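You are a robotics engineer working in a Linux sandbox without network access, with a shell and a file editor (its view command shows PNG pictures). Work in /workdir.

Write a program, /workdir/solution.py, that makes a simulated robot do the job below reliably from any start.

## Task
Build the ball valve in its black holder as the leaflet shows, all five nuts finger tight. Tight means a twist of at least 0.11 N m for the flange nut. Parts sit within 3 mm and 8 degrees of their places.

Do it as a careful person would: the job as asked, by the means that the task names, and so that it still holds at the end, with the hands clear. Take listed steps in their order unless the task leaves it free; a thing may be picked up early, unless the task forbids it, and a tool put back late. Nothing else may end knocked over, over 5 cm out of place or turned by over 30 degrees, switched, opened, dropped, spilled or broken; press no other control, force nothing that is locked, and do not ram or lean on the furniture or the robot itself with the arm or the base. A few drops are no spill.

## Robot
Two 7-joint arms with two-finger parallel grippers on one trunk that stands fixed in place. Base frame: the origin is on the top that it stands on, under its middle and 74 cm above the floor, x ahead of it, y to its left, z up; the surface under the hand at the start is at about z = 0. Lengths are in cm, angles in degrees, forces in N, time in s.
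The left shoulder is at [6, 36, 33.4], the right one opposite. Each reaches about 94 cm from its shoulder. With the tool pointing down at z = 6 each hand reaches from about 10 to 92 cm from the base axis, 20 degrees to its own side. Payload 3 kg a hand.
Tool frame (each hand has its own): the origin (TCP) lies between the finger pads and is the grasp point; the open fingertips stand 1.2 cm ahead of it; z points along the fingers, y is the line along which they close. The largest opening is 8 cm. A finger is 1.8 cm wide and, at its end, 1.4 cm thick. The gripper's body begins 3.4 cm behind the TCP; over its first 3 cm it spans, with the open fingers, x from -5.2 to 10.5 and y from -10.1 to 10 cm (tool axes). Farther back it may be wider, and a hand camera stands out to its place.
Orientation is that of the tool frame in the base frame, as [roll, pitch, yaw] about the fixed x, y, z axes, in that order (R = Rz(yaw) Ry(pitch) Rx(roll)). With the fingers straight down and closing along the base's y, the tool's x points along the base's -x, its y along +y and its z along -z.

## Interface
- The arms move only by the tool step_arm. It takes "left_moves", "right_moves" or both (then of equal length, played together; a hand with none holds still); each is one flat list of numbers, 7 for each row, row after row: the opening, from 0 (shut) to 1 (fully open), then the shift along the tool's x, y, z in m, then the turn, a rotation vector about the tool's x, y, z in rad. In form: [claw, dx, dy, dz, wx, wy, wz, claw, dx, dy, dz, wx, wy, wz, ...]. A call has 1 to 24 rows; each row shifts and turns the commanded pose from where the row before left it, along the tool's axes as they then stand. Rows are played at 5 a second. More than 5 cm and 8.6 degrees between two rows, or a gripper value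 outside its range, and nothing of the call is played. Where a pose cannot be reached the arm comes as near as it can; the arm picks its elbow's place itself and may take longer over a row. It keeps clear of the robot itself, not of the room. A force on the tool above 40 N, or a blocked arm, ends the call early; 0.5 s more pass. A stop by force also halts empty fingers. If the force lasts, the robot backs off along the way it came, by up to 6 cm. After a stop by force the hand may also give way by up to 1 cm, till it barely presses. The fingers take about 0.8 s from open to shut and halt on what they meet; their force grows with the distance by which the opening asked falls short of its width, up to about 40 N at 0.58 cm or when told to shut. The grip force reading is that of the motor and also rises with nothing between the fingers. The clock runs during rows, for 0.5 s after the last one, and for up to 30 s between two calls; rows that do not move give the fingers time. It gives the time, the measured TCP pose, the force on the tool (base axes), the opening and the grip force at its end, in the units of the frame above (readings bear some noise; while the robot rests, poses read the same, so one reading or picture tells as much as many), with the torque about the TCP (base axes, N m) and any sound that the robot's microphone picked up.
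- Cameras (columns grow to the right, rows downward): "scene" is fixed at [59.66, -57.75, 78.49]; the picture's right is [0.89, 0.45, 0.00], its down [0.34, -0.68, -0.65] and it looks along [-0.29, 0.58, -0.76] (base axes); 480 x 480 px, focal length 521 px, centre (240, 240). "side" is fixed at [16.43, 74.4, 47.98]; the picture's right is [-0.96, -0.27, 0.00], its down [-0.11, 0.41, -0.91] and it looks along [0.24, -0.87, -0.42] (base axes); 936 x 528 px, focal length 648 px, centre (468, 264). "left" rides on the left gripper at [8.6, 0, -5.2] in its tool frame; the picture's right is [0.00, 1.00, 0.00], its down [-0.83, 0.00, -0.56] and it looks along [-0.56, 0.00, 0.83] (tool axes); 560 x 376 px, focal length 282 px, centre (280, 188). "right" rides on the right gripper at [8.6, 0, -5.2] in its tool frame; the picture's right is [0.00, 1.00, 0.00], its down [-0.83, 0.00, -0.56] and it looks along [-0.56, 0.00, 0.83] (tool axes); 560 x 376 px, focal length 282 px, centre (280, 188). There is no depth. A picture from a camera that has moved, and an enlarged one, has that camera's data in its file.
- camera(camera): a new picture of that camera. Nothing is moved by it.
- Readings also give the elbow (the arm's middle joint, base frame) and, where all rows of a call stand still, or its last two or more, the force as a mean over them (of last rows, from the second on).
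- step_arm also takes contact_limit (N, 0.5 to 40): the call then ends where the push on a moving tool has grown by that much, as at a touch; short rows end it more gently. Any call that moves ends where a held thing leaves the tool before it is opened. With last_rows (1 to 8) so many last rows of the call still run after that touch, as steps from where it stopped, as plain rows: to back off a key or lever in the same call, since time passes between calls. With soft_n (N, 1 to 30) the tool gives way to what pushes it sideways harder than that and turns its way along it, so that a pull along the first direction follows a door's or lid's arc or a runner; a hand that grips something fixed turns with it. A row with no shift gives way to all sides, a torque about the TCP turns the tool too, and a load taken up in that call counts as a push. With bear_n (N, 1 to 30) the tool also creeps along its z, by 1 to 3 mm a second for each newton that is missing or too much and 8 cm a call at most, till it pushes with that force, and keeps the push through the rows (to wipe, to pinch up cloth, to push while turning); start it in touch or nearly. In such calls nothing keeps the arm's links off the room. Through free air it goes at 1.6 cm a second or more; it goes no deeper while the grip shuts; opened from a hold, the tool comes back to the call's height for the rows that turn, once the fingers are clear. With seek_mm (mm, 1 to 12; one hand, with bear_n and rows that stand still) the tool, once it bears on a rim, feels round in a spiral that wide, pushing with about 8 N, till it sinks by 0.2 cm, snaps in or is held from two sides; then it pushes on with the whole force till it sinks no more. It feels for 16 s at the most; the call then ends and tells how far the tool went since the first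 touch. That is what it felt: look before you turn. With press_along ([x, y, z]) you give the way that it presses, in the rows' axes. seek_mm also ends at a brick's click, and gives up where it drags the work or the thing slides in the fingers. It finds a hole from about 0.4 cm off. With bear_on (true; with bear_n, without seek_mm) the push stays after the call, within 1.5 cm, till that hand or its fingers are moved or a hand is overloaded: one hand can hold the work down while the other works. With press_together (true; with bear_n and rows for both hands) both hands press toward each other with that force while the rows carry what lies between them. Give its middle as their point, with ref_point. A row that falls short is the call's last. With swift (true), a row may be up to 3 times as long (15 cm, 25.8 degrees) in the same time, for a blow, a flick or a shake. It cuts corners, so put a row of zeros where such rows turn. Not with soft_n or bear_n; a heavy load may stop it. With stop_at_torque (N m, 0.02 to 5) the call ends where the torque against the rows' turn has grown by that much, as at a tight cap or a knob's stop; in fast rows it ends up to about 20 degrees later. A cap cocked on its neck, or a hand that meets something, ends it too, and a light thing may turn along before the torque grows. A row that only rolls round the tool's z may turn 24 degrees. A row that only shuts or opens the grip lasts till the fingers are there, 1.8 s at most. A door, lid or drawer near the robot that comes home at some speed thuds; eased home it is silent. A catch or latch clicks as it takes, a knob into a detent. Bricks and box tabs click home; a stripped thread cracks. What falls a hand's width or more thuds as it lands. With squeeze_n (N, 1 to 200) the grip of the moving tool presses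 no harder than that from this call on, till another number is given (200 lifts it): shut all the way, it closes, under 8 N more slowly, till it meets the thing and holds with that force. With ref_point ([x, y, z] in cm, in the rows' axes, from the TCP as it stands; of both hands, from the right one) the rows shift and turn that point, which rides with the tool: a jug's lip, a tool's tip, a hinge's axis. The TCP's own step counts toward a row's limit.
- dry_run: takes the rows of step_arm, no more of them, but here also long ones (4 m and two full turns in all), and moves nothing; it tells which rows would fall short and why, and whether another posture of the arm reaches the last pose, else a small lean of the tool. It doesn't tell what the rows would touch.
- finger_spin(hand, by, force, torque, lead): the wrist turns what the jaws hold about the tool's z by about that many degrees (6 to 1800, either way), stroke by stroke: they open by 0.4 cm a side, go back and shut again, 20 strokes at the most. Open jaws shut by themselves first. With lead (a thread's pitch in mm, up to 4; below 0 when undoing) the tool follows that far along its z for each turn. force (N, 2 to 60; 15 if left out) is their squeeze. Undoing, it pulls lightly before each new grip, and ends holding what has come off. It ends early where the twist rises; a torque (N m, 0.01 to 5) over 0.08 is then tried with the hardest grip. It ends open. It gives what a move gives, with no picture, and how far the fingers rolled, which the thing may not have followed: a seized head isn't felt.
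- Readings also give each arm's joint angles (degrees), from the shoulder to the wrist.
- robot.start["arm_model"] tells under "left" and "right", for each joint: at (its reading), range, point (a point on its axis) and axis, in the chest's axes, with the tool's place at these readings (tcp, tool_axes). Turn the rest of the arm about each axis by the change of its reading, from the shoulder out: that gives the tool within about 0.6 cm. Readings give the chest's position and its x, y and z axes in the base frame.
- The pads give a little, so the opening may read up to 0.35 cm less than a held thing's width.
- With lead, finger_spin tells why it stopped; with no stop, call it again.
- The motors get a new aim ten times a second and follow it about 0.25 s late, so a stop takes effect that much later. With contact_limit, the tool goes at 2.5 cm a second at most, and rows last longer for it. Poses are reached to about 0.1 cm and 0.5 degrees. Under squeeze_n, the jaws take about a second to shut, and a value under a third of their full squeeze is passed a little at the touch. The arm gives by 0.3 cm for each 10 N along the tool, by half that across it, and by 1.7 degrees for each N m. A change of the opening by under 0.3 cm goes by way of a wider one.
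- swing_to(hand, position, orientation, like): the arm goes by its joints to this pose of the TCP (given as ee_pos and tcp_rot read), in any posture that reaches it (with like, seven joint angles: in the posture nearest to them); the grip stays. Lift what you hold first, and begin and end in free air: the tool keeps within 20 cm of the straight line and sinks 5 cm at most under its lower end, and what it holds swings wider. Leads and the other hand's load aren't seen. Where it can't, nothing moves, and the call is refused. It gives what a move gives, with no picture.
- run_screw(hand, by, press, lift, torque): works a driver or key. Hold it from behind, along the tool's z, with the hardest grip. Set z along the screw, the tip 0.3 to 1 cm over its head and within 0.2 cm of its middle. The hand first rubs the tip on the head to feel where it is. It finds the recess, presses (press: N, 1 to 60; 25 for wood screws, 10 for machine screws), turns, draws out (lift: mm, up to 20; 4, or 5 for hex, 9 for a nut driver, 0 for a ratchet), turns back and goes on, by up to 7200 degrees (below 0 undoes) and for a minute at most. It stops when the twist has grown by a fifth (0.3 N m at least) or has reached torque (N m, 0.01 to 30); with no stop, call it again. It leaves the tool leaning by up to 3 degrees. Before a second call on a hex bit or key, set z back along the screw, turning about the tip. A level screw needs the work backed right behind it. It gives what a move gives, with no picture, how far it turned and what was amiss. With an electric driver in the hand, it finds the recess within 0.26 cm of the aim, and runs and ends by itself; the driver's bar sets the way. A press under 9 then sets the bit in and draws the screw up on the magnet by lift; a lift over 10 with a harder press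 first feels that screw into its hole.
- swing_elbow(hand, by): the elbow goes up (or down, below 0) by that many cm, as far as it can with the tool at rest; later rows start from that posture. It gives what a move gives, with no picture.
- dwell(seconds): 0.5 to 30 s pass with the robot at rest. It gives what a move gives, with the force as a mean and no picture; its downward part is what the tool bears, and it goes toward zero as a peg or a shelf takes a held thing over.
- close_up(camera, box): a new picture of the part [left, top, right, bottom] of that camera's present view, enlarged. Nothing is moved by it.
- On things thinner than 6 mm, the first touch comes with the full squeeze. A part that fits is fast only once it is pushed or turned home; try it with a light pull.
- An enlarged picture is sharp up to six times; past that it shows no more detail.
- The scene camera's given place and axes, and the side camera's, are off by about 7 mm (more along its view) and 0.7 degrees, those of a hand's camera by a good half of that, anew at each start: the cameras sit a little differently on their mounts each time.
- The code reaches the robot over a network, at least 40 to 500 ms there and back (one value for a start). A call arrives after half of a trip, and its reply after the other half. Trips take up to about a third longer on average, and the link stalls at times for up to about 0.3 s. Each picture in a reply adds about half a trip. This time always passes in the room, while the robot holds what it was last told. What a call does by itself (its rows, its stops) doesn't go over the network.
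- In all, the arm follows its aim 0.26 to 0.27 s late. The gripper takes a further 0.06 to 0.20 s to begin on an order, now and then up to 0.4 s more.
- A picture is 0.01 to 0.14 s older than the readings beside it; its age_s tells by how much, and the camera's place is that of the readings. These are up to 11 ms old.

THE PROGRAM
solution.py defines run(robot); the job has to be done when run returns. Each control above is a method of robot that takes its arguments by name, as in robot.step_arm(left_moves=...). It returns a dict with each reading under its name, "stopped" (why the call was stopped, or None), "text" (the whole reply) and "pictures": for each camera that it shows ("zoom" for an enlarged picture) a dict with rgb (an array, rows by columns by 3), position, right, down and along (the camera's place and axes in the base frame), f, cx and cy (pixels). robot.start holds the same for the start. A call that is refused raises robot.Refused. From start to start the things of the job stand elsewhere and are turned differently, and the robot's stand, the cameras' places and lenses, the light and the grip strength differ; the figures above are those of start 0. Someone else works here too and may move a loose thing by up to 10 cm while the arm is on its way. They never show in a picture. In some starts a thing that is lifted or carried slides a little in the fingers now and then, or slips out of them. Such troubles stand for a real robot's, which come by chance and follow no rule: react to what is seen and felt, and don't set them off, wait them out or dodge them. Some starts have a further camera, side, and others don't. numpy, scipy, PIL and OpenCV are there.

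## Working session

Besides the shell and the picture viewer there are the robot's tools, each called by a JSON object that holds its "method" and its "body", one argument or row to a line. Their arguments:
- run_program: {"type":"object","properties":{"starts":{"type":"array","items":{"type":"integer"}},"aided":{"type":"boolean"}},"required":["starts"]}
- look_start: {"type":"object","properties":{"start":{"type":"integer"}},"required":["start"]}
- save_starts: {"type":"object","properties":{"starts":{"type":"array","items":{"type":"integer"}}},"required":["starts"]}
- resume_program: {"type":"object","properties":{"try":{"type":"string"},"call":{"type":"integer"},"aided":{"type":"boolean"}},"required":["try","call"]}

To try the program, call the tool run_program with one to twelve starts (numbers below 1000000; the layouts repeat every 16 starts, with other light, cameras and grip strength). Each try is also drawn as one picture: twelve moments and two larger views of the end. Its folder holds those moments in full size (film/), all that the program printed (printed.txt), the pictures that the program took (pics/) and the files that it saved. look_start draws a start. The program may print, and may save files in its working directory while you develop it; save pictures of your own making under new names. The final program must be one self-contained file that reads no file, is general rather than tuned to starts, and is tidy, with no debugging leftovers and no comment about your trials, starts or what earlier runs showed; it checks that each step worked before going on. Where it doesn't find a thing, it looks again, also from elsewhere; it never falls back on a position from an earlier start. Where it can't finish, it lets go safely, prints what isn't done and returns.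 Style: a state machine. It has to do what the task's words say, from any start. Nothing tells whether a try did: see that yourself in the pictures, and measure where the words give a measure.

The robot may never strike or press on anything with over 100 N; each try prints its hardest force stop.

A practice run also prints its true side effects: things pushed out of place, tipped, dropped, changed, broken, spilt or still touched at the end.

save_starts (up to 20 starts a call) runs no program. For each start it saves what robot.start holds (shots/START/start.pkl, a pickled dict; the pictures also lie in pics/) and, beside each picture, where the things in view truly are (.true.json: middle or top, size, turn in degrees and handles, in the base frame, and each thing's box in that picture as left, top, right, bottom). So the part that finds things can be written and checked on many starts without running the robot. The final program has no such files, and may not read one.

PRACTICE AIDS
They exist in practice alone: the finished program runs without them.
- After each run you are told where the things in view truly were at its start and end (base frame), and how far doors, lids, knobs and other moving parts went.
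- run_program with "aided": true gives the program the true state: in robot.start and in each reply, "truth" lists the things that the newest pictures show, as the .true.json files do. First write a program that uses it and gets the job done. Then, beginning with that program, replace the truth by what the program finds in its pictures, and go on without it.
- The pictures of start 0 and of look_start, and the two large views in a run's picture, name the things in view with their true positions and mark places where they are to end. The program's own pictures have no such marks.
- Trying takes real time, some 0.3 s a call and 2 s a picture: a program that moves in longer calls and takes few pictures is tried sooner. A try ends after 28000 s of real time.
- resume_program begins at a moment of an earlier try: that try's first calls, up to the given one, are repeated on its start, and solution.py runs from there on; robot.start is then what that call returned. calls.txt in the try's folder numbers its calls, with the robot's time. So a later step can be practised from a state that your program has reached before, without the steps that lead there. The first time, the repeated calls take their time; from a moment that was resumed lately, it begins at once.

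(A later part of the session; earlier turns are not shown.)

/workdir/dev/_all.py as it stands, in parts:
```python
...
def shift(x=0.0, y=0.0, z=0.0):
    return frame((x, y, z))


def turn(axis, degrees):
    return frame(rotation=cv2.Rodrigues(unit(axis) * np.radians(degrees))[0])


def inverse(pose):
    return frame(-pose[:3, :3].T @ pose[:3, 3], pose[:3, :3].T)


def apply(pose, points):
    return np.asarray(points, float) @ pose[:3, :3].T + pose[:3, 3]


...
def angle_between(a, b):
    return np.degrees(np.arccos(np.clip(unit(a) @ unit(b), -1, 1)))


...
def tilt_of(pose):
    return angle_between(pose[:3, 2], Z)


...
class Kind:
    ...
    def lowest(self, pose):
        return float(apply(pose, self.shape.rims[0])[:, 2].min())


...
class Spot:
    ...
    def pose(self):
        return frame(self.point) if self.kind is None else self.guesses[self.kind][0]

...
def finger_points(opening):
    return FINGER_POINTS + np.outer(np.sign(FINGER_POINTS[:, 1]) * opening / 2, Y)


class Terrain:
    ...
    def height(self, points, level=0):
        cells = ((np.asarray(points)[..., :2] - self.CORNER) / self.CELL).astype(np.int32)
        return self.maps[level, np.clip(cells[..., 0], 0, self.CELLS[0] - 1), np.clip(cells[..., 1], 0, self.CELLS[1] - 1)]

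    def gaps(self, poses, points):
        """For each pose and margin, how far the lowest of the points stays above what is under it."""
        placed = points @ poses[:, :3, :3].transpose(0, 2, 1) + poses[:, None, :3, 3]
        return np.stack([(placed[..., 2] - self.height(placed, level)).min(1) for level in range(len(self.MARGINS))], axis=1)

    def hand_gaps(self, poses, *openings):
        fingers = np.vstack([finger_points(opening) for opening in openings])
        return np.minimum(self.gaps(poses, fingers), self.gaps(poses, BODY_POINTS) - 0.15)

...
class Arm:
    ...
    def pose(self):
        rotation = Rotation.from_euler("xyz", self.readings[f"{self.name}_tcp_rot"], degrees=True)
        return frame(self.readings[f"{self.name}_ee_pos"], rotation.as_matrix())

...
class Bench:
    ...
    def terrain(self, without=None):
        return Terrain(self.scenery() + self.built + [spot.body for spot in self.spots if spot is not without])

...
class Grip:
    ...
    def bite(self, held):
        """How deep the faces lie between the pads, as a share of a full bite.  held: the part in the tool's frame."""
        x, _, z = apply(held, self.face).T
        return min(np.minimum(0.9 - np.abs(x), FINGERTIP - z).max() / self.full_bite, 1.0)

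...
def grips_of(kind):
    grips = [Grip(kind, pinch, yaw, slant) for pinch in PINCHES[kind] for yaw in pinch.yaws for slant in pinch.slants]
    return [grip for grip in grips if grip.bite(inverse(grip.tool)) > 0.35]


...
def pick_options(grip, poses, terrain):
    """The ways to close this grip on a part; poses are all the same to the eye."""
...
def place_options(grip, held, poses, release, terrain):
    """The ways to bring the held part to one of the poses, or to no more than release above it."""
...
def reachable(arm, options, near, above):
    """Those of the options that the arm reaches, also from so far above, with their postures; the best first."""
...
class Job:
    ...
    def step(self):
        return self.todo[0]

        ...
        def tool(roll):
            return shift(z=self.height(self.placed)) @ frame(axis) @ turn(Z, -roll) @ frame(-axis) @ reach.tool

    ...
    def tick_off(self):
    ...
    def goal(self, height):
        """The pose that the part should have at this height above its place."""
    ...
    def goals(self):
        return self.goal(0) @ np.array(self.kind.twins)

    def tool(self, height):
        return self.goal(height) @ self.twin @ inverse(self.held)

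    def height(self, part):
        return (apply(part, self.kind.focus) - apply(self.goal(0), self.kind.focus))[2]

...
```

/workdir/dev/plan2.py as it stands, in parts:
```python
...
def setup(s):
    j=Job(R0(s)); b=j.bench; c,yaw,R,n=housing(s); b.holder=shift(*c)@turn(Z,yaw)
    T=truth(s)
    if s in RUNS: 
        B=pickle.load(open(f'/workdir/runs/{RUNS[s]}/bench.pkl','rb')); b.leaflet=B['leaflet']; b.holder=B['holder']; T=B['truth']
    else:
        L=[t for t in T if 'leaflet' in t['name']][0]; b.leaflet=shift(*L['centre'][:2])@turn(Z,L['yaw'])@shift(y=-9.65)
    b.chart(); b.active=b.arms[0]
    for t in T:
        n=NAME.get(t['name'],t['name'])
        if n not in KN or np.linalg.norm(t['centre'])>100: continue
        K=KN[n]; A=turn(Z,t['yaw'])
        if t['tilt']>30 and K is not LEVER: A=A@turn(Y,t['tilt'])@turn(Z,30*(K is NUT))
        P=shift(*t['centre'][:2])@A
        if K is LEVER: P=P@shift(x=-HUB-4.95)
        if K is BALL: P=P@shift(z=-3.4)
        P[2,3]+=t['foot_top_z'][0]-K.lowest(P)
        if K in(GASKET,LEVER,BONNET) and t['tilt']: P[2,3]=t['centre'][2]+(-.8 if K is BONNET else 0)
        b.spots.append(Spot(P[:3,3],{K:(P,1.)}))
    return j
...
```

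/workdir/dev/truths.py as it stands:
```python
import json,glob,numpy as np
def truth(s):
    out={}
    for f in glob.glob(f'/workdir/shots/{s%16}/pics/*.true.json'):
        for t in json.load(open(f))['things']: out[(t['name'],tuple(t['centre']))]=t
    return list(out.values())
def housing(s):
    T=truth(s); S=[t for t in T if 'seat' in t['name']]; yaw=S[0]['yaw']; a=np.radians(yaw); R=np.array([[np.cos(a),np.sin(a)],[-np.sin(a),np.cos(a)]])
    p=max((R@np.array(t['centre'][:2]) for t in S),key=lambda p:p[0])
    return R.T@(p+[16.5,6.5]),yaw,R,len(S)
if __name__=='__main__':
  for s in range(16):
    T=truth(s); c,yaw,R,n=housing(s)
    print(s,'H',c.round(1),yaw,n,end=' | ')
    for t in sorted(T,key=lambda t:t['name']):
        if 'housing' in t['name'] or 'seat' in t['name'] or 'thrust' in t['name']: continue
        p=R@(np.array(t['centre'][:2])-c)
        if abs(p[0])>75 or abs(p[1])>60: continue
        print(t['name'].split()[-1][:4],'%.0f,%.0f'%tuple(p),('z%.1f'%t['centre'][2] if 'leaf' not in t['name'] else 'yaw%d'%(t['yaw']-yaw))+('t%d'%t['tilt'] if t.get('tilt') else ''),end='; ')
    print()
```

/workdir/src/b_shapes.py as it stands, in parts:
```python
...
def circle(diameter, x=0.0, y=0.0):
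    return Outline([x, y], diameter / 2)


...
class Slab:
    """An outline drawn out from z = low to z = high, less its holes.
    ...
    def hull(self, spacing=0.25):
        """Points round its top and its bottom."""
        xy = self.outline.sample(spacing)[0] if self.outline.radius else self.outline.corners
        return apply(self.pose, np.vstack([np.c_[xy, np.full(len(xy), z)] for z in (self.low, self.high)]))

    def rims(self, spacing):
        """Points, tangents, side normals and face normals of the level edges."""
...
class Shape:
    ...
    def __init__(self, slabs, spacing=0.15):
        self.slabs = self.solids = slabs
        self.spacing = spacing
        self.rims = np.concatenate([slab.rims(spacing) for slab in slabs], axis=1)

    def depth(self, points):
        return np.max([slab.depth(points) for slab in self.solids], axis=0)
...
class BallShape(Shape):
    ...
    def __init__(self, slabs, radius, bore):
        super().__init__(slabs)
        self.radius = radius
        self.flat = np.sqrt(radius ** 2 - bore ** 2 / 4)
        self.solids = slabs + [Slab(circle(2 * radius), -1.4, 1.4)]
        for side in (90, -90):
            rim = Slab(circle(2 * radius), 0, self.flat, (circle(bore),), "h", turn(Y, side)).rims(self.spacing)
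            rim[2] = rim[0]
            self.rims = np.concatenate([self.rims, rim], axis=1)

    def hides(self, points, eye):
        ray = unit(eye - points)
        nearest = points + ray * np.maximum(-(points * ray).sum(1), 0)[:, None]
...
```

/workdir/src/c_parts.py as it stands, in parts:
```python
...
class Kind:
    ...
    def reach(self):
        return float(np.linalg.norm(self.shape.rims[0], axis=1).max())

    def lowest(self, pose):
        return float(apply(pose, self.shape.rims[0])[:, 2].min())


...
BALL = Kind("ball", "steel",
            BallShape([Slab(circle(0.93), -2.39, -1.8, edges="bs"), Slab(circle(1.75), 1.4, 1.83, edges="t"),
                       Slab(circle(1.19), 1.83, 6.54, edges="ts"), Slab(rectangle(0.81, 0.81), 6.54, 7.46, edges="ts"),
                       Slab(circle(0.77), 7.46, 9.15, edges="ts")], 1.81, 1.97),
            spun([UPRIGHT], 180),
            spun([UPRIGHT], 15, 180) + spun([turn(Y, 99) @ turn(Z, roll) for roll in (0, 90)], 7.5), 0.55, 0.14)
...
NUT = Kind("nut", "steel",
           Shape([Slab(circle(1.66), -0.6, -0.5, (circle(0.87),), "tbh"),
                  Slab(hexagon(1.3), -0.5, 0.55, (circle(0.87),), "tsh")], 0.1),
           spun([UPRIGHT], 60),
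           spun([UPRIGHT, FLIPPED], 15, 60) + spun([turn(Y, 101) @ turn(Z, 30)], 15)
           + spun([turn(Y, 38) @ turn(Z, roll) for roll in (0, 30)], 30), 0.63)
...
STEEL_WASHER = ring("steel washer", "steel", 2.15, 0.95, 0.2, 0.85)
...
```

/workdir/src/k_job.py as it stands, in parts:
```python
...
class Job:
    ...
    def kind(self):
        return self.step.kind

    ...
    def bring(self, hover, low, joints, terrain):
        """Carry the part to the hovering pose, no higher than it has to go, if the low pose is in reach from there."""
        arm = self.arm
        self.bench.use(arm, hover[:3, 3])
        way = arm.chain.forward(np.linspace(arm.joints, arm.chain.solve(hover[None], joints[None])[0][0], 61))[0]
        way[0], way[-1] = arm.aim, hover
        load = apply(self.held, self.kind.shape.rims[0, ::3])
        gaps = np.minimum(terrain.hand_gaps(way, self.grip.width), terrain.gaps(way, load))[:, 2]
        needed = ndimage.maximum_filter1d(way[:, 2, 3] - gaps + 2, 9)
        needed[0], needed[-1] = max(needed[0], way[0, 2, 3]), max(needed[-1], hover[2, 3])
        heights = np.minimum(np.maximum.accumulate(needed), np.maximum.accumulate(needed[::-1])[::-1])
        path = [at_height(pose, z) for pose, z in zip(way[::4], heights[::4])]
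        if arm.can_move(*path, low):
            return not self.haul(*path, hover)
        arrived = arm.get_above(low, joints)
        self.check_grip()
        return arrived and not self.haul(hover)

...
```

```bash
cd /workdir && cat > dev/plan3.py <<'E'
exec(open('/workdir/dev/plan2.py').read().split("if __name__")[0])
def dbg(s,K,which=lambda sp:True,idx=None):
    j=setup(s); b=j.bench
    while j.kind is not K or (idx is not None and len(STEPS)-len(j.todo)<idx):
        sp=[x for x in b.spots if x.kind is j.kind and not(x.kind is K and which(x))]
        if sp: b.spots.remove(sp[0])
        j.placed=j.goal(0); j.tick_off()
    sp=[x for x in b.spots if x.kind is K and which(x)][0]; T=b.terrain(sp)
    print('==',s,K.name,apply(inverse(b.holder),sp.point),tilt_of(sp.pose),'ground',T.height(sp.point),'low',K.lowest(sp.pose))
    for g in grips_of(K):
        picks=pick_options(g,sp.pose@np.array(K.twins),T); places=place_options(g,inverse(g.tool),j.goals(),j.step.release,T)
        print(' w',g.width,'slant',round(angle_between(g.tool[:3,2],-Z))*np.sign(g.tool[2,0]),'bite %.2f'%g.bite(inverse(g.tool)),'picks',len(picks),np.round([p.cost for p in picks[:3]],1),'places',len(places),[(len(reachable(a,picks,a.joints,10)),len(reachable(a,places,a.joints,8))) for a in b.arms])
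    return j,sp,T
if __name__=='__main__':
    dbg(1,STEEL_WASHER); dbg(3,NUT,lambda sp:tilt_of(sp.pose)>60); dbg(11,BALL)
E
python3 dev/plan3.py | cut -c1-130 | grep -v "picks 0 .. places 0"
```

```text
== 1 steel washer [-18.383   8.74    0.7  ] 0.0 ground 0.8 low 0.8
 w 2.15 slant -12.0 bite 1.00 picks 0 [] places 24 [(0, 20), (0, 22)]
 w 2.15 slant -8.0 bite 1.00 picks 0 [] places 24 [(0, 20), (0, 22)]
 w 2.15 slant -4.0 bite 1.00 picks 0 [] places 24 [(0, 21), (0, 22)]
 w 2.15 slant -0.0 bite 1.00 picks 0 [] places 24 [(0, 22), (0, 21)]
 w 2.15 slant 4.0 bite 1.00 picks 0 [] places 24 [(0, 22), (0, 22)]
 w 2.15 slant 8.0 bite 1.00 picks 0 [] places 24 [(0, 22), (0, 22)]
 w 2.15 slant 12.0 bite 1.00 picks 0 [] places 24 [(0, 22), (0, 22)]
== 3 nut [ 30.93  -13.284   0.243] 101.0 ground 0.0 low -0.5
 w 1.3 slant -40.0 bite 0.93 picks 0 [] places 4 [(0, 3), (0, 3)]
 w 1.3 slant -30.0 bite 1.00 picks 0 [] places 3 [(0, 2), (0, 3)]
 w 1.3 slant -20.0 bite 1.00 picks 0 [] places 2 [(0, 2), (0, 2)]
 w 1.3 slant -10.0 bite 1.00 picks 0 [] places 4 [(0, 3), (0, 3)]
 w 1.3 slant -0.0 bite 1.00 picks 0 [] places 4 [(0, 3), (0, 3)]
 w 1.3 slant 10.0 bite 1.00 picks 0 [] places 4 [(0, 3), (0, 3)]
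 w 1.3 slant 20.0 bite 1.00 picks 0 [] places 2 [(0, 2), (0, 1)]
 w 1.3 slant 30.0 bite 1.00 picks 0 [] places 3 [(0, 3), (0, 3)]
 w 1.3 slant 40.0 bite 0.93 picks 0 [] places 4 [(0, 4), (0, 4)]
 w 1.3 slant -65.0 bite 1.00 picks 0 [] places 2 [(0, 1), (0, 1)]
 w 1.3 slant -55.0 bite 0.98 picks 0 [] places 2 [(0, 1), (0, 1)]
 w 1.3 slant -45.0 bite 0.89 picks 0 [] places 4 [(0, 3), (0, 3)]
 w 1.3 slant 45.0 bite 0.89 picks 0 [] places 4 [(0, 4), (0, 4)]
 w 1.3 slant 55.0 bite 0.98 picks 0 [] places 2 [(0, 2), (0, 2)]
 w 1.3 slant 65.0 bite 1.00 picks 0 [] places 2 [(0, 2), (0, 2)]
 w 1.5 slant -40.0 bite 0.99 picks 0 [] places 3 [(0, 2), (0, 2)]
 w 1.5 slant -30.0 bite 1.00 picks 0 [] places 1 [(0, 1), (0, 1)]
 w 1.5 slant -20.0 bite 1.00 picks 0 [] places 2 [(0, 2), (0, 1)]
 w 1.5 slant -10.0 bite 1.00 picks 0 [] places 2 [(0, 2), (0, 1)]
 w 1.5 slant -0.0 bite 1.00 picks 0 [] places 6 [(0, 6), (0, 5)]
 w 1.5 slant 10.0 bite 1.00 picks 0 [] places 2 [(0, 2), (0, 2)]
 w 1.5 slant 20.0 bite 1.00 picks 0 [] places 1 [(0, 1), (0, 1)]
 w 1.5 slant 30.0 bite 1.00 picks 0 [] places 1 [(0, 1), (0, 1)]
 w 1.5 slant 40.0 bite 0.99 picks 0 [] places 3 [(0, 3), (0, 2)]
 w 1.5 slant -65.0 bite 0.66 picks 0 [] places 2 [(0, 1), (0, 1)]
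 w 1.5 slant -55.0 bite 0.75 picks 0 [] places 2 [(0, 1), (0, 1)]
 w 1.5 slant -45.0 bite 0.89 picks 0 [] places 3 [(0, 2), (0, 2)]
 w 1.5 slant 45.0 bite 0.89 picks 0 [] places 3 [(0, 3), (0, 2)]
 w 1.5 slant 55.0 bite 0.75 picks 0 [] places 2 [(0, 2), (0, 1)]
 w 1.5 slant 65.0 bite 0.66 picks 0 [] places 2 [(0, 2), (0, 1)]
== 11 ball [-22.485  20.213  -0.188] 99.0 ground 0.0 low -2.0
 w 0.81 slant -40.0 bite 0.86 picks 0 [] places 2 [(0, 2), (0, 2)]
 w 0.81 slant -30.0 bite 0.96 picks 0 [] places 2 [(0, 1), (0, 2)]
 w 0.81 slant -20.0 bite 1.00 picks 0 [] places 2 [(0, 1), (0, 2)]
 w 0.81 slant -10.0 bite 1.00 picks 0 [] places 2 [(0, 1), (0, 1)]
 w 0.81 slant -0.0 bite 1.00 picks 0 [] places 2 [(0, 1), (0, 1)]
 w 0.81 slant 10.0 bite 1.00 picks 0 [] places 2 [(0, 1), (0, 1)]
 w 0.81 slant 20.0 bite 1.00 picks 0 [] places 2 [(0, 2), (0, 1)]
 w 0.81 slant 30.0 bite 0.96 picks 0 [] places 2 [(0, 2), (0, 1)]
 w 0.81 slant 40.0 bite 0.86 picks 0 [] places 2 [(0, 2), (0, 2)]
 w 0.81 slant -40.0 bite 0.86 picks 0 [] places 2 [(0, 2), (0, 1)]
 w 0.81 slant -30.0 bite 0.96 picks 0 [] places 2 [(0, 2), (0, 2)]
 w 0.81 slant -20.0 bite 1.00 picks 0 [] places 2 [(0, 2), (0, 2)]
 w 0.81 slant -10.0 bite 1.00 picks 0 [] places 2 [(0, 2), (0, 2)]
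 w 0.81 slant -0.0 bite 1.00 picks 0 [] places 2 [(0, 2), (0, 2)]
 w 0.81 slant 10.0 bite 1.00 picks 0 [] places 2 [(0, 2), (0, 2)]
 w 0.81 slant 20.0 bite 1.00 picks 0 [] places 2 [(0, 2), (0, 2)]
 w 0.81 slant 30.0 bite 0.96 picks 0 [] places 2 [(0, 2), (0, 2)]
 w 0.81 slant 40.0 bite 0.86 picks 0 [] places 2 [(0, 2), (0, 2)]
 w 1.19 slant -65.0 bite 1.00 picks 0 [] places 2 [(0, 2), (0, 2)]
 w 1.19 slant -55.0 bite 1.00 picks 0 [] places 2 [(0, 2), (0, 2)]
 w 1.19 slant -45.0 bite 1.00 picks 0 [] places 2 [(0, 2), (0, 2)]
 w 1.19 slant 45.0 bite 1.00 picks 0 [] places 2 [(0, 2), (0, 2)]
 w 1.19 slant 55.0 bite 1.00 picks 0 [] places 2 [(0, 2), (0, 2)]
 w 1.19 slant 65.0 bite 1.00 picks 0 [] places 2 [(0, 2), (0, 2)]
 w 1.19 slant -35.0 bite 1.00 picks 0 [] places 2 [(0, 2), (0, 2)]
 w 1.19 slant 35.0 bite 1.00 picks 0 [] places 2 [(0, 2), (0, 2)]
 w 1.19 slant -65.0 bite 1.00 picks 0 [] places 2 [(0, 2), (0, 2)]
 w 1.19 slant -55.0 bite 1.00 picks 0 [] places 2 [(0, 2), (0, 2)]
 w 1.19 slant -45.0 bite 1.00 picks 0 [] places 2 [(0, 2), (0, 2)]
 w 1.19 slant 45.0 bite 1.00 picks 0 [] places 2 [(0, 1), (0, 2)]
 w 1.19 slant 55.0 bite 1.00 picks 0 [] places 2 [(0, 2), (0, 2)]
 w 1.19 slant 65.0 bite 1.00 picks 0 [] places 2 [(0, 2), (0, 2)]
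 w 1.19 slant -35.0 bite 1.00 picks 0 [] places 2 [(0, 2), (0, 2)]
 w 1.19 slant 35.0 bite 1.00 picks 0 [] places 2 [(0, 1), (0, 2)]
 w 1.19 slant -65.0 bite 1.00 picks 0 [] places 2 [(0, 2), (0, 1)]
 w 1.19 slant -55.0 bite 1.00 picks 0 [] places 2 [(0, 1), (0, 1)]
 w 1.19 slant -45.0 bite 1.00 picks 0 [] places 2 [(0, 1), (0, 1)]
 w 1.19 slant 45.0 bite 1.00 picks 0 [] places 2 [(0, 1), (0, 2)]
 w 1.19 slant 55.0 bite 1.00 picks 0 [] places 2 [(0, 1), (0, 2)]
 w 1.19 slant 65.0 bite 1.00 picks 0 [] places 2 [(0, 1), (0, 2)]
 w 1.19 slant -35.0 bite 1.00 picks 0 [] places 2 [(0, 1), (0, 1)]
 w 1.19 slant 35.0 bite 1.00 picks 0 [] places 2 [(0, 1), (0, 2)]
 w 1.19 slant -65.0 bite 1.00 picks 0 [] places 1 [(0, 0), (0, 0)]
 w 1.19 slant -55.0 bite 1.00 picks 0 [] places 1 [(0, 0), (0, 0)]
 w 1.19 slant -45.0 bite 1.00 picks 0 [] places 2 [(0, 1), (0, 1)]
 w 1.19 slant 45.0 bite 1.00 picks 0 [] places 2 [(0, 1), (0, 2)]
 w 1.19 slant 55.0 bite 1.00 picks 0 [] places 1 [(0, 0), (0, 1)]
 w 1.19 slant 65.0 bite 1.00 picks 0 [] places 1 [(0, 0), (0, 1)]
 w 1.19 slant -35.0 bite 1.00 picks 0 [] places 2 [(0, 1), (0, 1)]
 w 1.19 slant 35.0 bite 1.00 picks 0 [] places 2 [(0, 1), (0, 2)]
 w 1.19 slant -65.0 bite 1.00 picks 0 [] places 1 [(0, 0), (0, 0)]
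 w 1.19 slant -55.0 bite 1.00 picks 0 [] places 1 [(0, 0), (0, 0)]
 w 1.19 slant -45.0 bite 1.00 picks 0 [] places 2 [(0, 1), (0, 1)]
 w 1.19 slant 45.0 bite 1.00 picks 0 [] places 2 [(0, 1), (0, 2)]
 w 1.19 slant 55.0 bite 1.00 picks 0 [] places 1 [(0, 0), (0, 1)]
 w 1.19 slant 65.0 bite 1.00 picks 0 [] places 1 [(0, 1), (0, 1)]
 w 1.19 slant -35.0 bite 1.00 picks 0 [] places 2 [(0, 1), (0, 1)]
 w 1.19 slant 35.0 bite 1.00 picks 0 [] places 2 [(0, 1), (0, 2)]
 w 1.19 slant -65.0 bite 1.00 picks 0 [] places 1 [(0, 0), (0, 0)]
 w 1.19 slant -55.0 bite 1.00 picks 0 [] places 1 [(0, 0), (0, 0)]
 w 1.19 slant -45.0 bite 1.00 picks 0 [] places 2 [(0, 1), (0, 1)]
 w 1.19 slant 45.0 bite 1.00 picks 0 [] places 2 [(0, 2), (0, 2)]
 w 1.19 slant 55.0 bite 1.00 picks 0 [] places 1 [(0, 1), (0, 1)]
 w 1.19 slant 65.0 bite 1.00 picks 0 [] places 1 [(0, 1), (0, 1)]
 w 1.19 slant -35.0 bite 1.00 picks 0 [] places 2 [(0, 2), (0, 1)]
 w 1.19 slant 35.0 bite 1.00 picks 0 [] places 2 [(0, 2), (0, 2)]
 w 1.19 slant -65.0 bite 1.00 picks 0 [] places 1 [(0, 0), (0, 0)]
 w 1.19 slant -55.0 bite 1.00 picks 0 [] places 1 [(0, 1), (0, 0)]
 w 1.19 slant -45.0 bite 1.00 picks 0 [] places 2 [(0, 2), (0, 1)]
 w 1.19 slant 45.0 bite 1.00 picks 0 [] places 2 [(0, 2), (0, 2)]
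 w 1.19 slant 55.0 bite 1.00 picks 0 [] places 1 [(0, 1), (0, 1)]
 w 1.19 slant 65.0 bite 1.00 picks 0 [] places 1 [(0, 1), (0, 1)]
 w 1.19 slant -35.0 bite 1.00 picks 0 [] places 2 [(0, 2), (0, 1)]
 w 1.19 slant 35.0 bite 1.00 picks 0 [] places 2 [(0, 2), (0, 2)]
 w 1.19 slant -65.0 bite 1.00 picks 0 [] places 1 [(0, 0), (0, 0)]
 w 1.19 slant -55.0 bite 1.00 picks 0 [] places 1 [(0, 0), (0, 0)]
 w 1.19 slant -45.0 bite 1.00 picks 0 [] places 2 [(0, 1), (0, 1)]
 w 1.19 slant 45.0 bite 1.00 picks 0 [] places 2 [(0, 2), (0, 2)]
 w 1.19 slant 55.0 bite 1.00 picks 0 [] places 1 [(0, 1), (0, 1)]
 w 1.19 slant 65.0 bite 1.00 picks 0 [] places 1 [(0, 1), (0, 1)]
 w 1.19 slant -35.0 bite 1.00 picks 0 [] places 2 [(0, 1), (0, 1)]
 w 1.19 slant 35.0 bite 1.00 picks 0 [] places 2 [(0, 2), (0, 2)]
 w 1.19 slant -65.0 bite 1.00 picks 0 [] places 1 [(0, 0), (0, 0)]
 w 1.19 slant -55.0 bite 1.00 picks 0 [] places 1 [(0, 0), (0, 0)]
 w 1.19 slant -45.0 bite 1.00 picks 0 [] places 2 [(0, 1), (0, 1)]
 w 1.19 slant 45.0 bite 1.00 picks 0 [] places 2 [(0, 2), (0, 2)]
 w 1.19 slant 55.0 bite 1.00 picks 0 [] places 1 [(0, 1), (0, 1)]
 w 1.19 slant 65.0 bite 1.00 picks 0 [] places 1 [(0, 1), (0, 1)]
 w 1.19 slant -35.0 bite 1.00 picks 0 [] places 2 [(0, 1), (0, 2)]
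 w 1.19 slant 35.0 bite 1.00 picks 0 [] places 2 [(0, 2), (0, 2)]
 w 1.19 slant -65.0 bite 1.00 picks 0 [] places 2 [(0, 1), (0, 1)]
 w 1.19 slant -55.0 bite 1.00 picks 0 [] places 2 [(0, 1), (0, 1)]
 w 1.19 slant -45.0 bite 1.00 picks 0 [] places 2 [(0, 1), (0, 1)]
 w 1.19 slant 45.0 bite 1.00 picks 0 [] places 2 [(0, 2), (0, 1)]
 w 1.19 slant 55.0 bite 1.00 picks 0 [] places 2 [(0, 2), (0, 1)]
 w 1.19 slant 65.0 bite 1.00 picks 0 [] places 2 [(0, 2), (0, 1)]
 w 1.19 slant -35.0 bite 1.00 picks 0 [] places 2 [(0, 1), (0, 2)]
 w 1.19 slant 35.0 bite 1.00 picks 0 [] places 2 [(0, 2), (0, 2)]
 w 1.19 slant -65.0 bite 1.00 picks 0 [] places 2 [(0, 1), (0, 1)]
 w 1.19 slant -55.0 bite 1.00 picks 0 [] places 2 [(0, 1), (0, 1)]
 w 1.19 slant -45.0 bite 1.00 picks 0 [] places 2 [(0, 1), (0, 1)]
 w 1.19 slant 45.0 bite 1.00 picks 0 [] places 2 [(0, 2), (0, 1)]
 w 1.19 slant 55.0 bite 1.00 picks 0 [] places 2 [(0, 2), (0, 1)]
 w 1.19 slant 65.0 bite 1.00 picks 0 [] places 2 [(0, 2), (0, 1)]
 w 1.19 slant -35.0 bite 1.00 picks 0 [] places 2 [(0, 1), (0, 2)]
 w 1.19 slant 35.0 bite 1.00 picks 0 [] places 2 [(0, 2), (0, 2)]
 w 1.19 slant -65.0 bite 1.00 picks 0 [] places 2 [(0, 2), (0, 2)]
 w 1.19 slant -55.0 bite 1.00 picks 0 [] places 2 [(0, 2), (0, 2)]
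 w 1.19 slant -45.0 bite 1.00 picks 0 [] places 2 [(0, 1), (0, 2)]
 w 1.19 slant 45.0 bite 1.00 picks 0 [] places 2 [(0, 2), (0, 1)]
 w 1.19 slant 55.0 bite 1.00 picks 0 [] places 2 [(0, 2), (0, 1)]
 w 1.19 slant 65.0 bite 1.00 picks 0 [] places 2 [(0, 2), (0, 1)]
 w 1.19 slant -35.0 bite 1.00 picks 0 [] places 2 [(0, 1), (0, 2)]
 w 1.19 slant 35.0 bite 1.00 picks 0 [] places 2 [(0, 2), (0, 1)]
```

```bash
cd /workdir && cat > dev/sub.py <<'E'
def sub(f,a,b,n=1):
    f=f if f.startswith('/') else '/workdir/'+f
    s=open(f).read(); assert s.count(a)>=1,(f,a); assert n!=1 or s.count(a)==1,('ambiguous',f,a); open(f,'w').write(s.replace(a,b))
E
PYTHONPATH=dev python3 - <<'E'
from sub import sub
sub('src/b_shapes.py','''        self.rims = np.concatenate([slab.rims(spacing) for slab in slabs], axis=1)
''','''        self.rims = np.concatenate([slab.rims(spacing) for slab in slabs], axis=1)
        self.hull = np.vstack([slab.hull() for slab in slabs])
''')
sub('src/b_shapes.py','''            self.rims = np.concatenate([self.rims, rim], axis=1)
''','''            self.rims = np.concatenate([self.rims, rim], axis=1)
        girth = Slab(circle(2 * radius), 0, 0, pose=turn(Y, 90)).hull()
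        self.hull = np.vstack([self.hull, self.rims[0], girth])
''')
sub('src/c_parts.py','''np.linalg.norm(self.shape.rims[0], axis=1).max()''','''np.linalg.norm(self.shape.hull, axis=1).max()''')
sub('src/c_parts.py','''apply(pose, self.shape.rims[0])[:, 2].min()''','''apply(pose, self.shape.hull)[:, 2].min()''')
sub('src/k_job.py','''self.kind.shape.rims[0, ::3])''','''self.kind.shape.hull)''')
sub('dev/plan2.py','''P[2,3]+=t['foot_top_z'][0]-K.lowest(P)''','''P[2,3]+=(t['foot_top_z'][0] if t['tilt']<60 else b.ground.height(P[:3,3]))-K.lowest(P)''')
E
export OMP_NUM_THREADS=1; (python3 dev/plan2.py 1 2 3 5 > v/p1.txt 2>&1 &  python3 dev/plan2.py 6 8 11 14  > v/p2.txt 2>&1; wait); cat v/p1.txt v/p2.txt
```

```text
1 5s seat:6/1.4r l0 | seat:6/1.6r l0 | ball:6/1.8l l19 | thru:6/1.7r l0 | gask:6/1.6l l0 | bonn:6/0.8l l0 | nut:6/1.1r l0 spin2/1.4 | nut:6/1.0r l0 spin2/1.9 | nut:6/1.0l l0 spin2/1.5 | nut:6/1.6l l10 spin2/1.7 | pack:4/3.1l l9 | glan:6/0.6l l0 | leve:5/1.4l l0 | stee:5/1.6l l3 | nut:NONE t101 [49. -3.  1.] spin4/1.6
2 5s seat:6/1.3l l0 | seat:6/1.8r l9 | ball:6/0.9r l0 | thru:6/1.6l l11 | gask:NONE t0 [11. 14.  2.] | bonn:6/0.9l l0 | nut:6/1.3l l0 spin4/1.5 | nut:6/1.5r l0 spin4/1.4 | nut:6/1.6r l9 spin2/1.5 | nut:6/1.2r l0 spin2/1.4 | pack:6/1.0l l0 | glan:NONE t32 [ 52. -12.   1.] | leve:5/0.8l l0 | stee:6/1.9r l0 | nut:6/1.8l l9 spin4/1.5
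3 5s seat:6/1.3r l0 | seat:6/1.5r l0 | ball:6/0.5r l0 | thru:6/1.5r l0 | gask:2/2.4r l3 | bonn:6/1.3l l9 | nut:6/1.7r l19 spin2/1.4 | nut:6/1.2r l0 spin2/1.8 | nut:NONE t101 [ 18. -25.   1.] spin2/1.5 | nut:6/1.6r l19 spin2/1.8 | pack:6/1.2l l0 | glan:6/0.5l l0 | leve:6/1.1l l0 | stee:6/2.0r l0 | nut:6/1.8l l9 spin4/1.6
5 5s seat:6/1.4r l0 | seat:6/1.6r l0 | ball:6/2.0r l19 | thru:6/1.7r l0 | gask:5/1.4l l0 | bonn:6/0.8r l0 | nut:NONE t101 [36. -0.  1.] spin2/1.4 | nut:6/1.7r l9 spin2/1.9 | nut:6/0.7l l0 spin2/1.5 | nut:6/1.1r l0 spin2/1.7 | pack:4/0.9l l0 | glan:6/0.7l l0 | leve:6/1.2l l0 | stee:3/2.8l l7 | nut:NONE t101 [ 49. -14.   1.] spin4/1.6
6 5s seat:6/1.3r l0 | seat:6/1.5r l0 | ball:6/1.5l l19 | thru:6/1.6r l0 | gask:4/1.3r l0 | bonn:6/0.8r l0 | nut:NONE t101 [33. 17.  1.] spin2/1.4 | nut:6/1.5l l0 spin2/1.7 | nut:6/3.0l l19 spin2/1.5 | nut:6/2.3l l17 spin2/1.8 | pack:6/1.5l l0 | glan:6/0.5l l0 | leve:6/0.8l l0 | stee:6/1.9r l0 | nut:6/1.0l l0 spin4/1.6
8 5s seat:6/1.2r l0 | seat:6/1.4r l0 | ball:6/0.5r l0 | thru:6/1.5r l0 | gask:6/1.0l l0 | bonn:6/0.3l l0 | nut:4/2.4l l0 spin2/1.4 | nut:6/1.5l l0 spin2/1.4 | nut:6/1.0l l0 spin2/1.4 | nut:6/1.1l l0 spin2/1.4 | pack:6/1.3r l0 | glan:6/0.7l l0 | leve:4/0.9l l0 | stee:6/1.4l l0 | nut:6/1.0l l0 spin4/1.4
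11 4s seat:6/1.3r l0 | seat:6/1.5r l0 | ball:1/3.4l l43 | thru:6/1.6r l0 | gask:6/1.9l l7 | bonn:6/0.5l l0 | nut:6/1.6r l10 spin2/1.4 | nut:6/1.2l l0 spin2/1.7 | nut:6/1.1r l0 spin2/1.4 | nut:6/1.3l l0 spin2/1.4 | pack:6/0.8l l0 | glan:6/0.5l l0 | leve:3/2.3l l9 | stee:6/1.8l l3 | nut:6/1.1l l0 spin4/1.4
14 5s seat:6/1.4r l0 | seat:6/1.6r l0 | ball:6/1.2l l19 | thru:6/1.7r l0 | gask:4/2.8l l11 | bonn:6/0.6r l0 | nut:5/1.5l l9 spin2/1.4 | nut:6/2.7r l20 spin2/1.9 | nut:6/1.1r l0 spin2/1.5 | nut:6/1.0r l0 spin2/1.7 | pack:6/1.0l l0 | glan:6/1.1l l0 | leve:5/0.4l l0 | stee:6/1.9l l3 | nut:NONE t101 [49. -2.  1.] spin4/1.6
```

```bash
cd /workdir && cat > dev/plan3.py <<'E'
exec(open('/workdir/dev/plan2.py').read().split("if __name__")[0])
def dbg(s,K,which=lambda sp:True,idx=None,sel=lambda g:True):
    j=setup(s); b=j.bench
    while j.kind is not K or (idx is not None and len(STEPS)-len(j.todo)<idx):
        sp=[x for x in b.spots if x.kind is j.kind and not(x.kind is K and which(x))]
        if sp: b.spots.remove(sp[0])
        j.placed=j.goal(0); j.tick_off()
    sp=[x for x in b.spots if x.kind is K and which(x)][0]; T=b.terrain(sp)
    print('==',s,K.name,apply(inverse(b.holder),sp.point),tilt_of(sp.pose),'ground',T.height(sp.point),'low',K.lowest(sp.pose))
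    for g in grips_of(K):
        if not sel(g): continue
        poses=sp.pose@np.array(K.twins); tools=poses@g.tool; us=(tools[:,2,2]<-.6)&(np.abs(tools[:,2,1])<.3)
        if not us.any(): continue
        k=np.flatnonzero(us)[0]; gap=T.hand_gaps(tools[k:k+1],g.width)[0,0]; gf=T.gaps(tools[k:k+1],finger_points(g.width))[0,0]
        picks=pick_options(g,poses,T); places=place_options(g,inverse(g.tool),j.goals(),j.step.release,T)
        print(' w',g.width,'slant',round(angle_between(g.tool[:3,2],-Z))*np.sign(g.tool[2,0]),'lean %d ztool_x %.1f gap %.2f fing %.2f'%(angle_between(tools[k,:3,2],-Z),tools[k,2,0],gap,gf),'bite %.2f'%g.bite(inverse(shift(z=max(0,.08-gap))@tools[k])@poses[k]),'picks',len(picks),'places',len(places),[(len(reachable(a,picks,a.joints,10)),len(reachable(a,places,a.joints,8))) for a in b.arms])
    return j,sp,T
if __name__=='__main__':
    dbg(3,NUT,lambda sp:tilt_of(sp.pose)>60); dbg(11,BALL,sel=lambda g:g.width>1)
E
python3 dev/plan3.py | cut -c1-130 | head -30
```

```text
== 3 nut [ 30.93  -13.284   0.743] 101.0 ground 0.0 low -2.318077785279371e-08
 w 1.5 slant -65.0 lean 35 ztool_x 0.6 gap -41.51 fing -1.06 bite -55.41 picks 0 places 2 [(0, 1), (0, 1)]
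 w 1.5 slant -55.0 lean 45 ztool_x 0.7 gap -42.80 fing -1.20 bite -49.27 picks 0 places 2 [(0, 1), (0, 1)]
 w 1.5 slant 55.0 lean 46 ztool_x -0.7 gap -42.80 fing -1.20 bite -49.27 picks 0 places 2 [(0, 2), (0, 1)]
 w 1.5 slant 65.0 lean 36 ztool_x -0.6 gap -41.51 fing -1.06 bite -55.41 picks 0 places 2 [(0, 2), (0, 1)]
== 11 ball [-22.485  20.213   1.812] 99.0 ground 0.0 low 2.9840106385847776e-08
 w 1.19 slant -65.0 lean 33 ztool_x 0.6 gap -0.32 fing -0.32 bite 0.84 picks 1 places 2 [(1, 2), (0, 2)]
 w 1.19 slant -55.0 lean 43 ztool_x 0.7 gap -0.42 fing -0.42 bite 0.88 picks 1 places 2 [(1, 2), (0, 2)]
 w 1.19 slant 55.0 lean 44 ztool_x -0.7 gap -3.06 fing -0.42 bite -2.28 picks 0 places 2 [(0, 2), (0, 2)]
 w 1.19 slant 65.0 lean 34 ztool_x -0.6 gap -0.95 fing -0.32 bite 0.20 picks 0 places 2 [(0, 2), (0, 2)]
 w 1.19 slant -65.0 lean 37 ztool_x 0.5 gap -0.74 fing -0.74 bite 0.41 picks 0 places 2 [(0, 2), (0, 2)]
 w 1.19 slant -55.0 lean 46 ztool_x 0.7 gap -0.84 fing -0.84 bite 0.43 picks 0 places 2 [(0, 2), (0, 2)]
 w 1.19 slant 55.0 lean 46 ztool_x -0.7 gap -3.35 fing -0.84 bite -2.47 picks 0 places 2 [(0, 2), (0, 2)]
 w 1.19 slant 65.0 lean 37 ztool_x -0.5 gap -1.32 fing -0.74 bite -0.22 picks 0 places 2 [(0, 2), (0, 2)]
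 w 1.19 slant -65.0 lean 37 ztool_x 0.5 gap -0.74 fing -0.74 bite 0.41 picks 0 places 2 [(0, 2), (0, 2)]
 w 1.19 slant -55.0 lean 46 ztool_x 0.7 gap -1.47 fing -0.84 bite -0.30 picks 0 places 2 [(0, 2), (0, 2)]
 w 1.19 slant 55.0 lean 46 ztool_x -0.7 gap -3.35 fing -0.84 bite -2.47 picks 0 places 2 [(0, 2), (0, 1)]
 w 1.19 slant 65.0 lean 37 ztool_x -0.5 gap -1.32 fing -0.74 bite -0.22 picks 0 places 2 [(0, 2), (0, 1)]
```

```bash
cd /workdir && cat dev/loc1.py | head -30; ls runs/012_start2 | head -20
```

```text
exec(open('/workdir/dev/vis.py').read())
C=pickle.load(open('dev/cal012.pkl','rb'))
K={'seat':SEAT,'ball':BALL,'thrust':THRUST_WASHER,'gasket':GASKET,'bonnet':BONNET,'nut':NUT,'ring':PACKING_RING,'bush':BUSH,'lever':LEVER,'steel':STEEL_WASHER}
def work(s):
    out=[]
    M,H=C[s]; tr=pickle.load(open(f'runs/012_start{s}/truth.pkl','rb')); ground=Terrain([(TRAYS,H)])
    for k,t in enumerate(tr):
        F=sorted(glob.glob(f'runs/012_start{s}/part_*_{k}_?.pkl'))
        if len(F)<2: continue
        V=[load(f) for f in F]
        for v in V: v.pose=v.reported@M[v.raw['hand']]; v.blockers=[(RACKS,H)]
        kind=K[F[0].split('_')[-3]]; c=np.array(t['centre']); R=turn(Z,t['yaw'])
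        p=c.copy()
        if kind is LEVER: p=c+R[:3,0]*2.35
        if kind is BALL and t['tilt']>50: p=c+[-3.4,0,0]
        t0=time.time(); sp=guess(KINDS,V,p+[.3,-.2,0],1.0,ground); dt=time.time()-t0
        T=settled(kind,sp.guesses[kind][0],V,ground)
        cen=apply(T,{LEVER:[-2.35,0,0],BALL:[0,0,3.41],BONNET:[0,0,.78]}.get(kind,[0,0,0]))
        oth=sorted([q for q in KINDS if q is not kind],key=lambda q:-sp.merit(q))[:2]
        out.append('%d %-8s err %s tilt %.0f/%d merit %.2f | %s t %.1f sc %.0f'%(s,kind.name[:8],(cen-c).round(2),tilt_of(T),t['tilt'],sp.merit(kind),' '.join('%s %.2f'%(q.name[:4],sp.merit(q)) for q in oth),dt,V[0].scale(c)))
    return '\n'.join(out)
from multiprocessing import Pool
cv2.setNumThreads(1)
print('\n'.join(Pool(2).map(work,(1,2,6,11),1)))
cal_left0.pkl
cal_left0.png
cal_left1.pkl
cal_left1.png
cal_left2.pkl
cal_left2.png
cal_left3.pkl
cal_left3.png
cal_right0.pkl
cal_right0.png
cal_right1.pkl
cal_right1.png
cal_right2.pkl
cal_right2.png
cal_right3.pkl
cal_right3.png
calls.txt
film
film.png
log.txt
```

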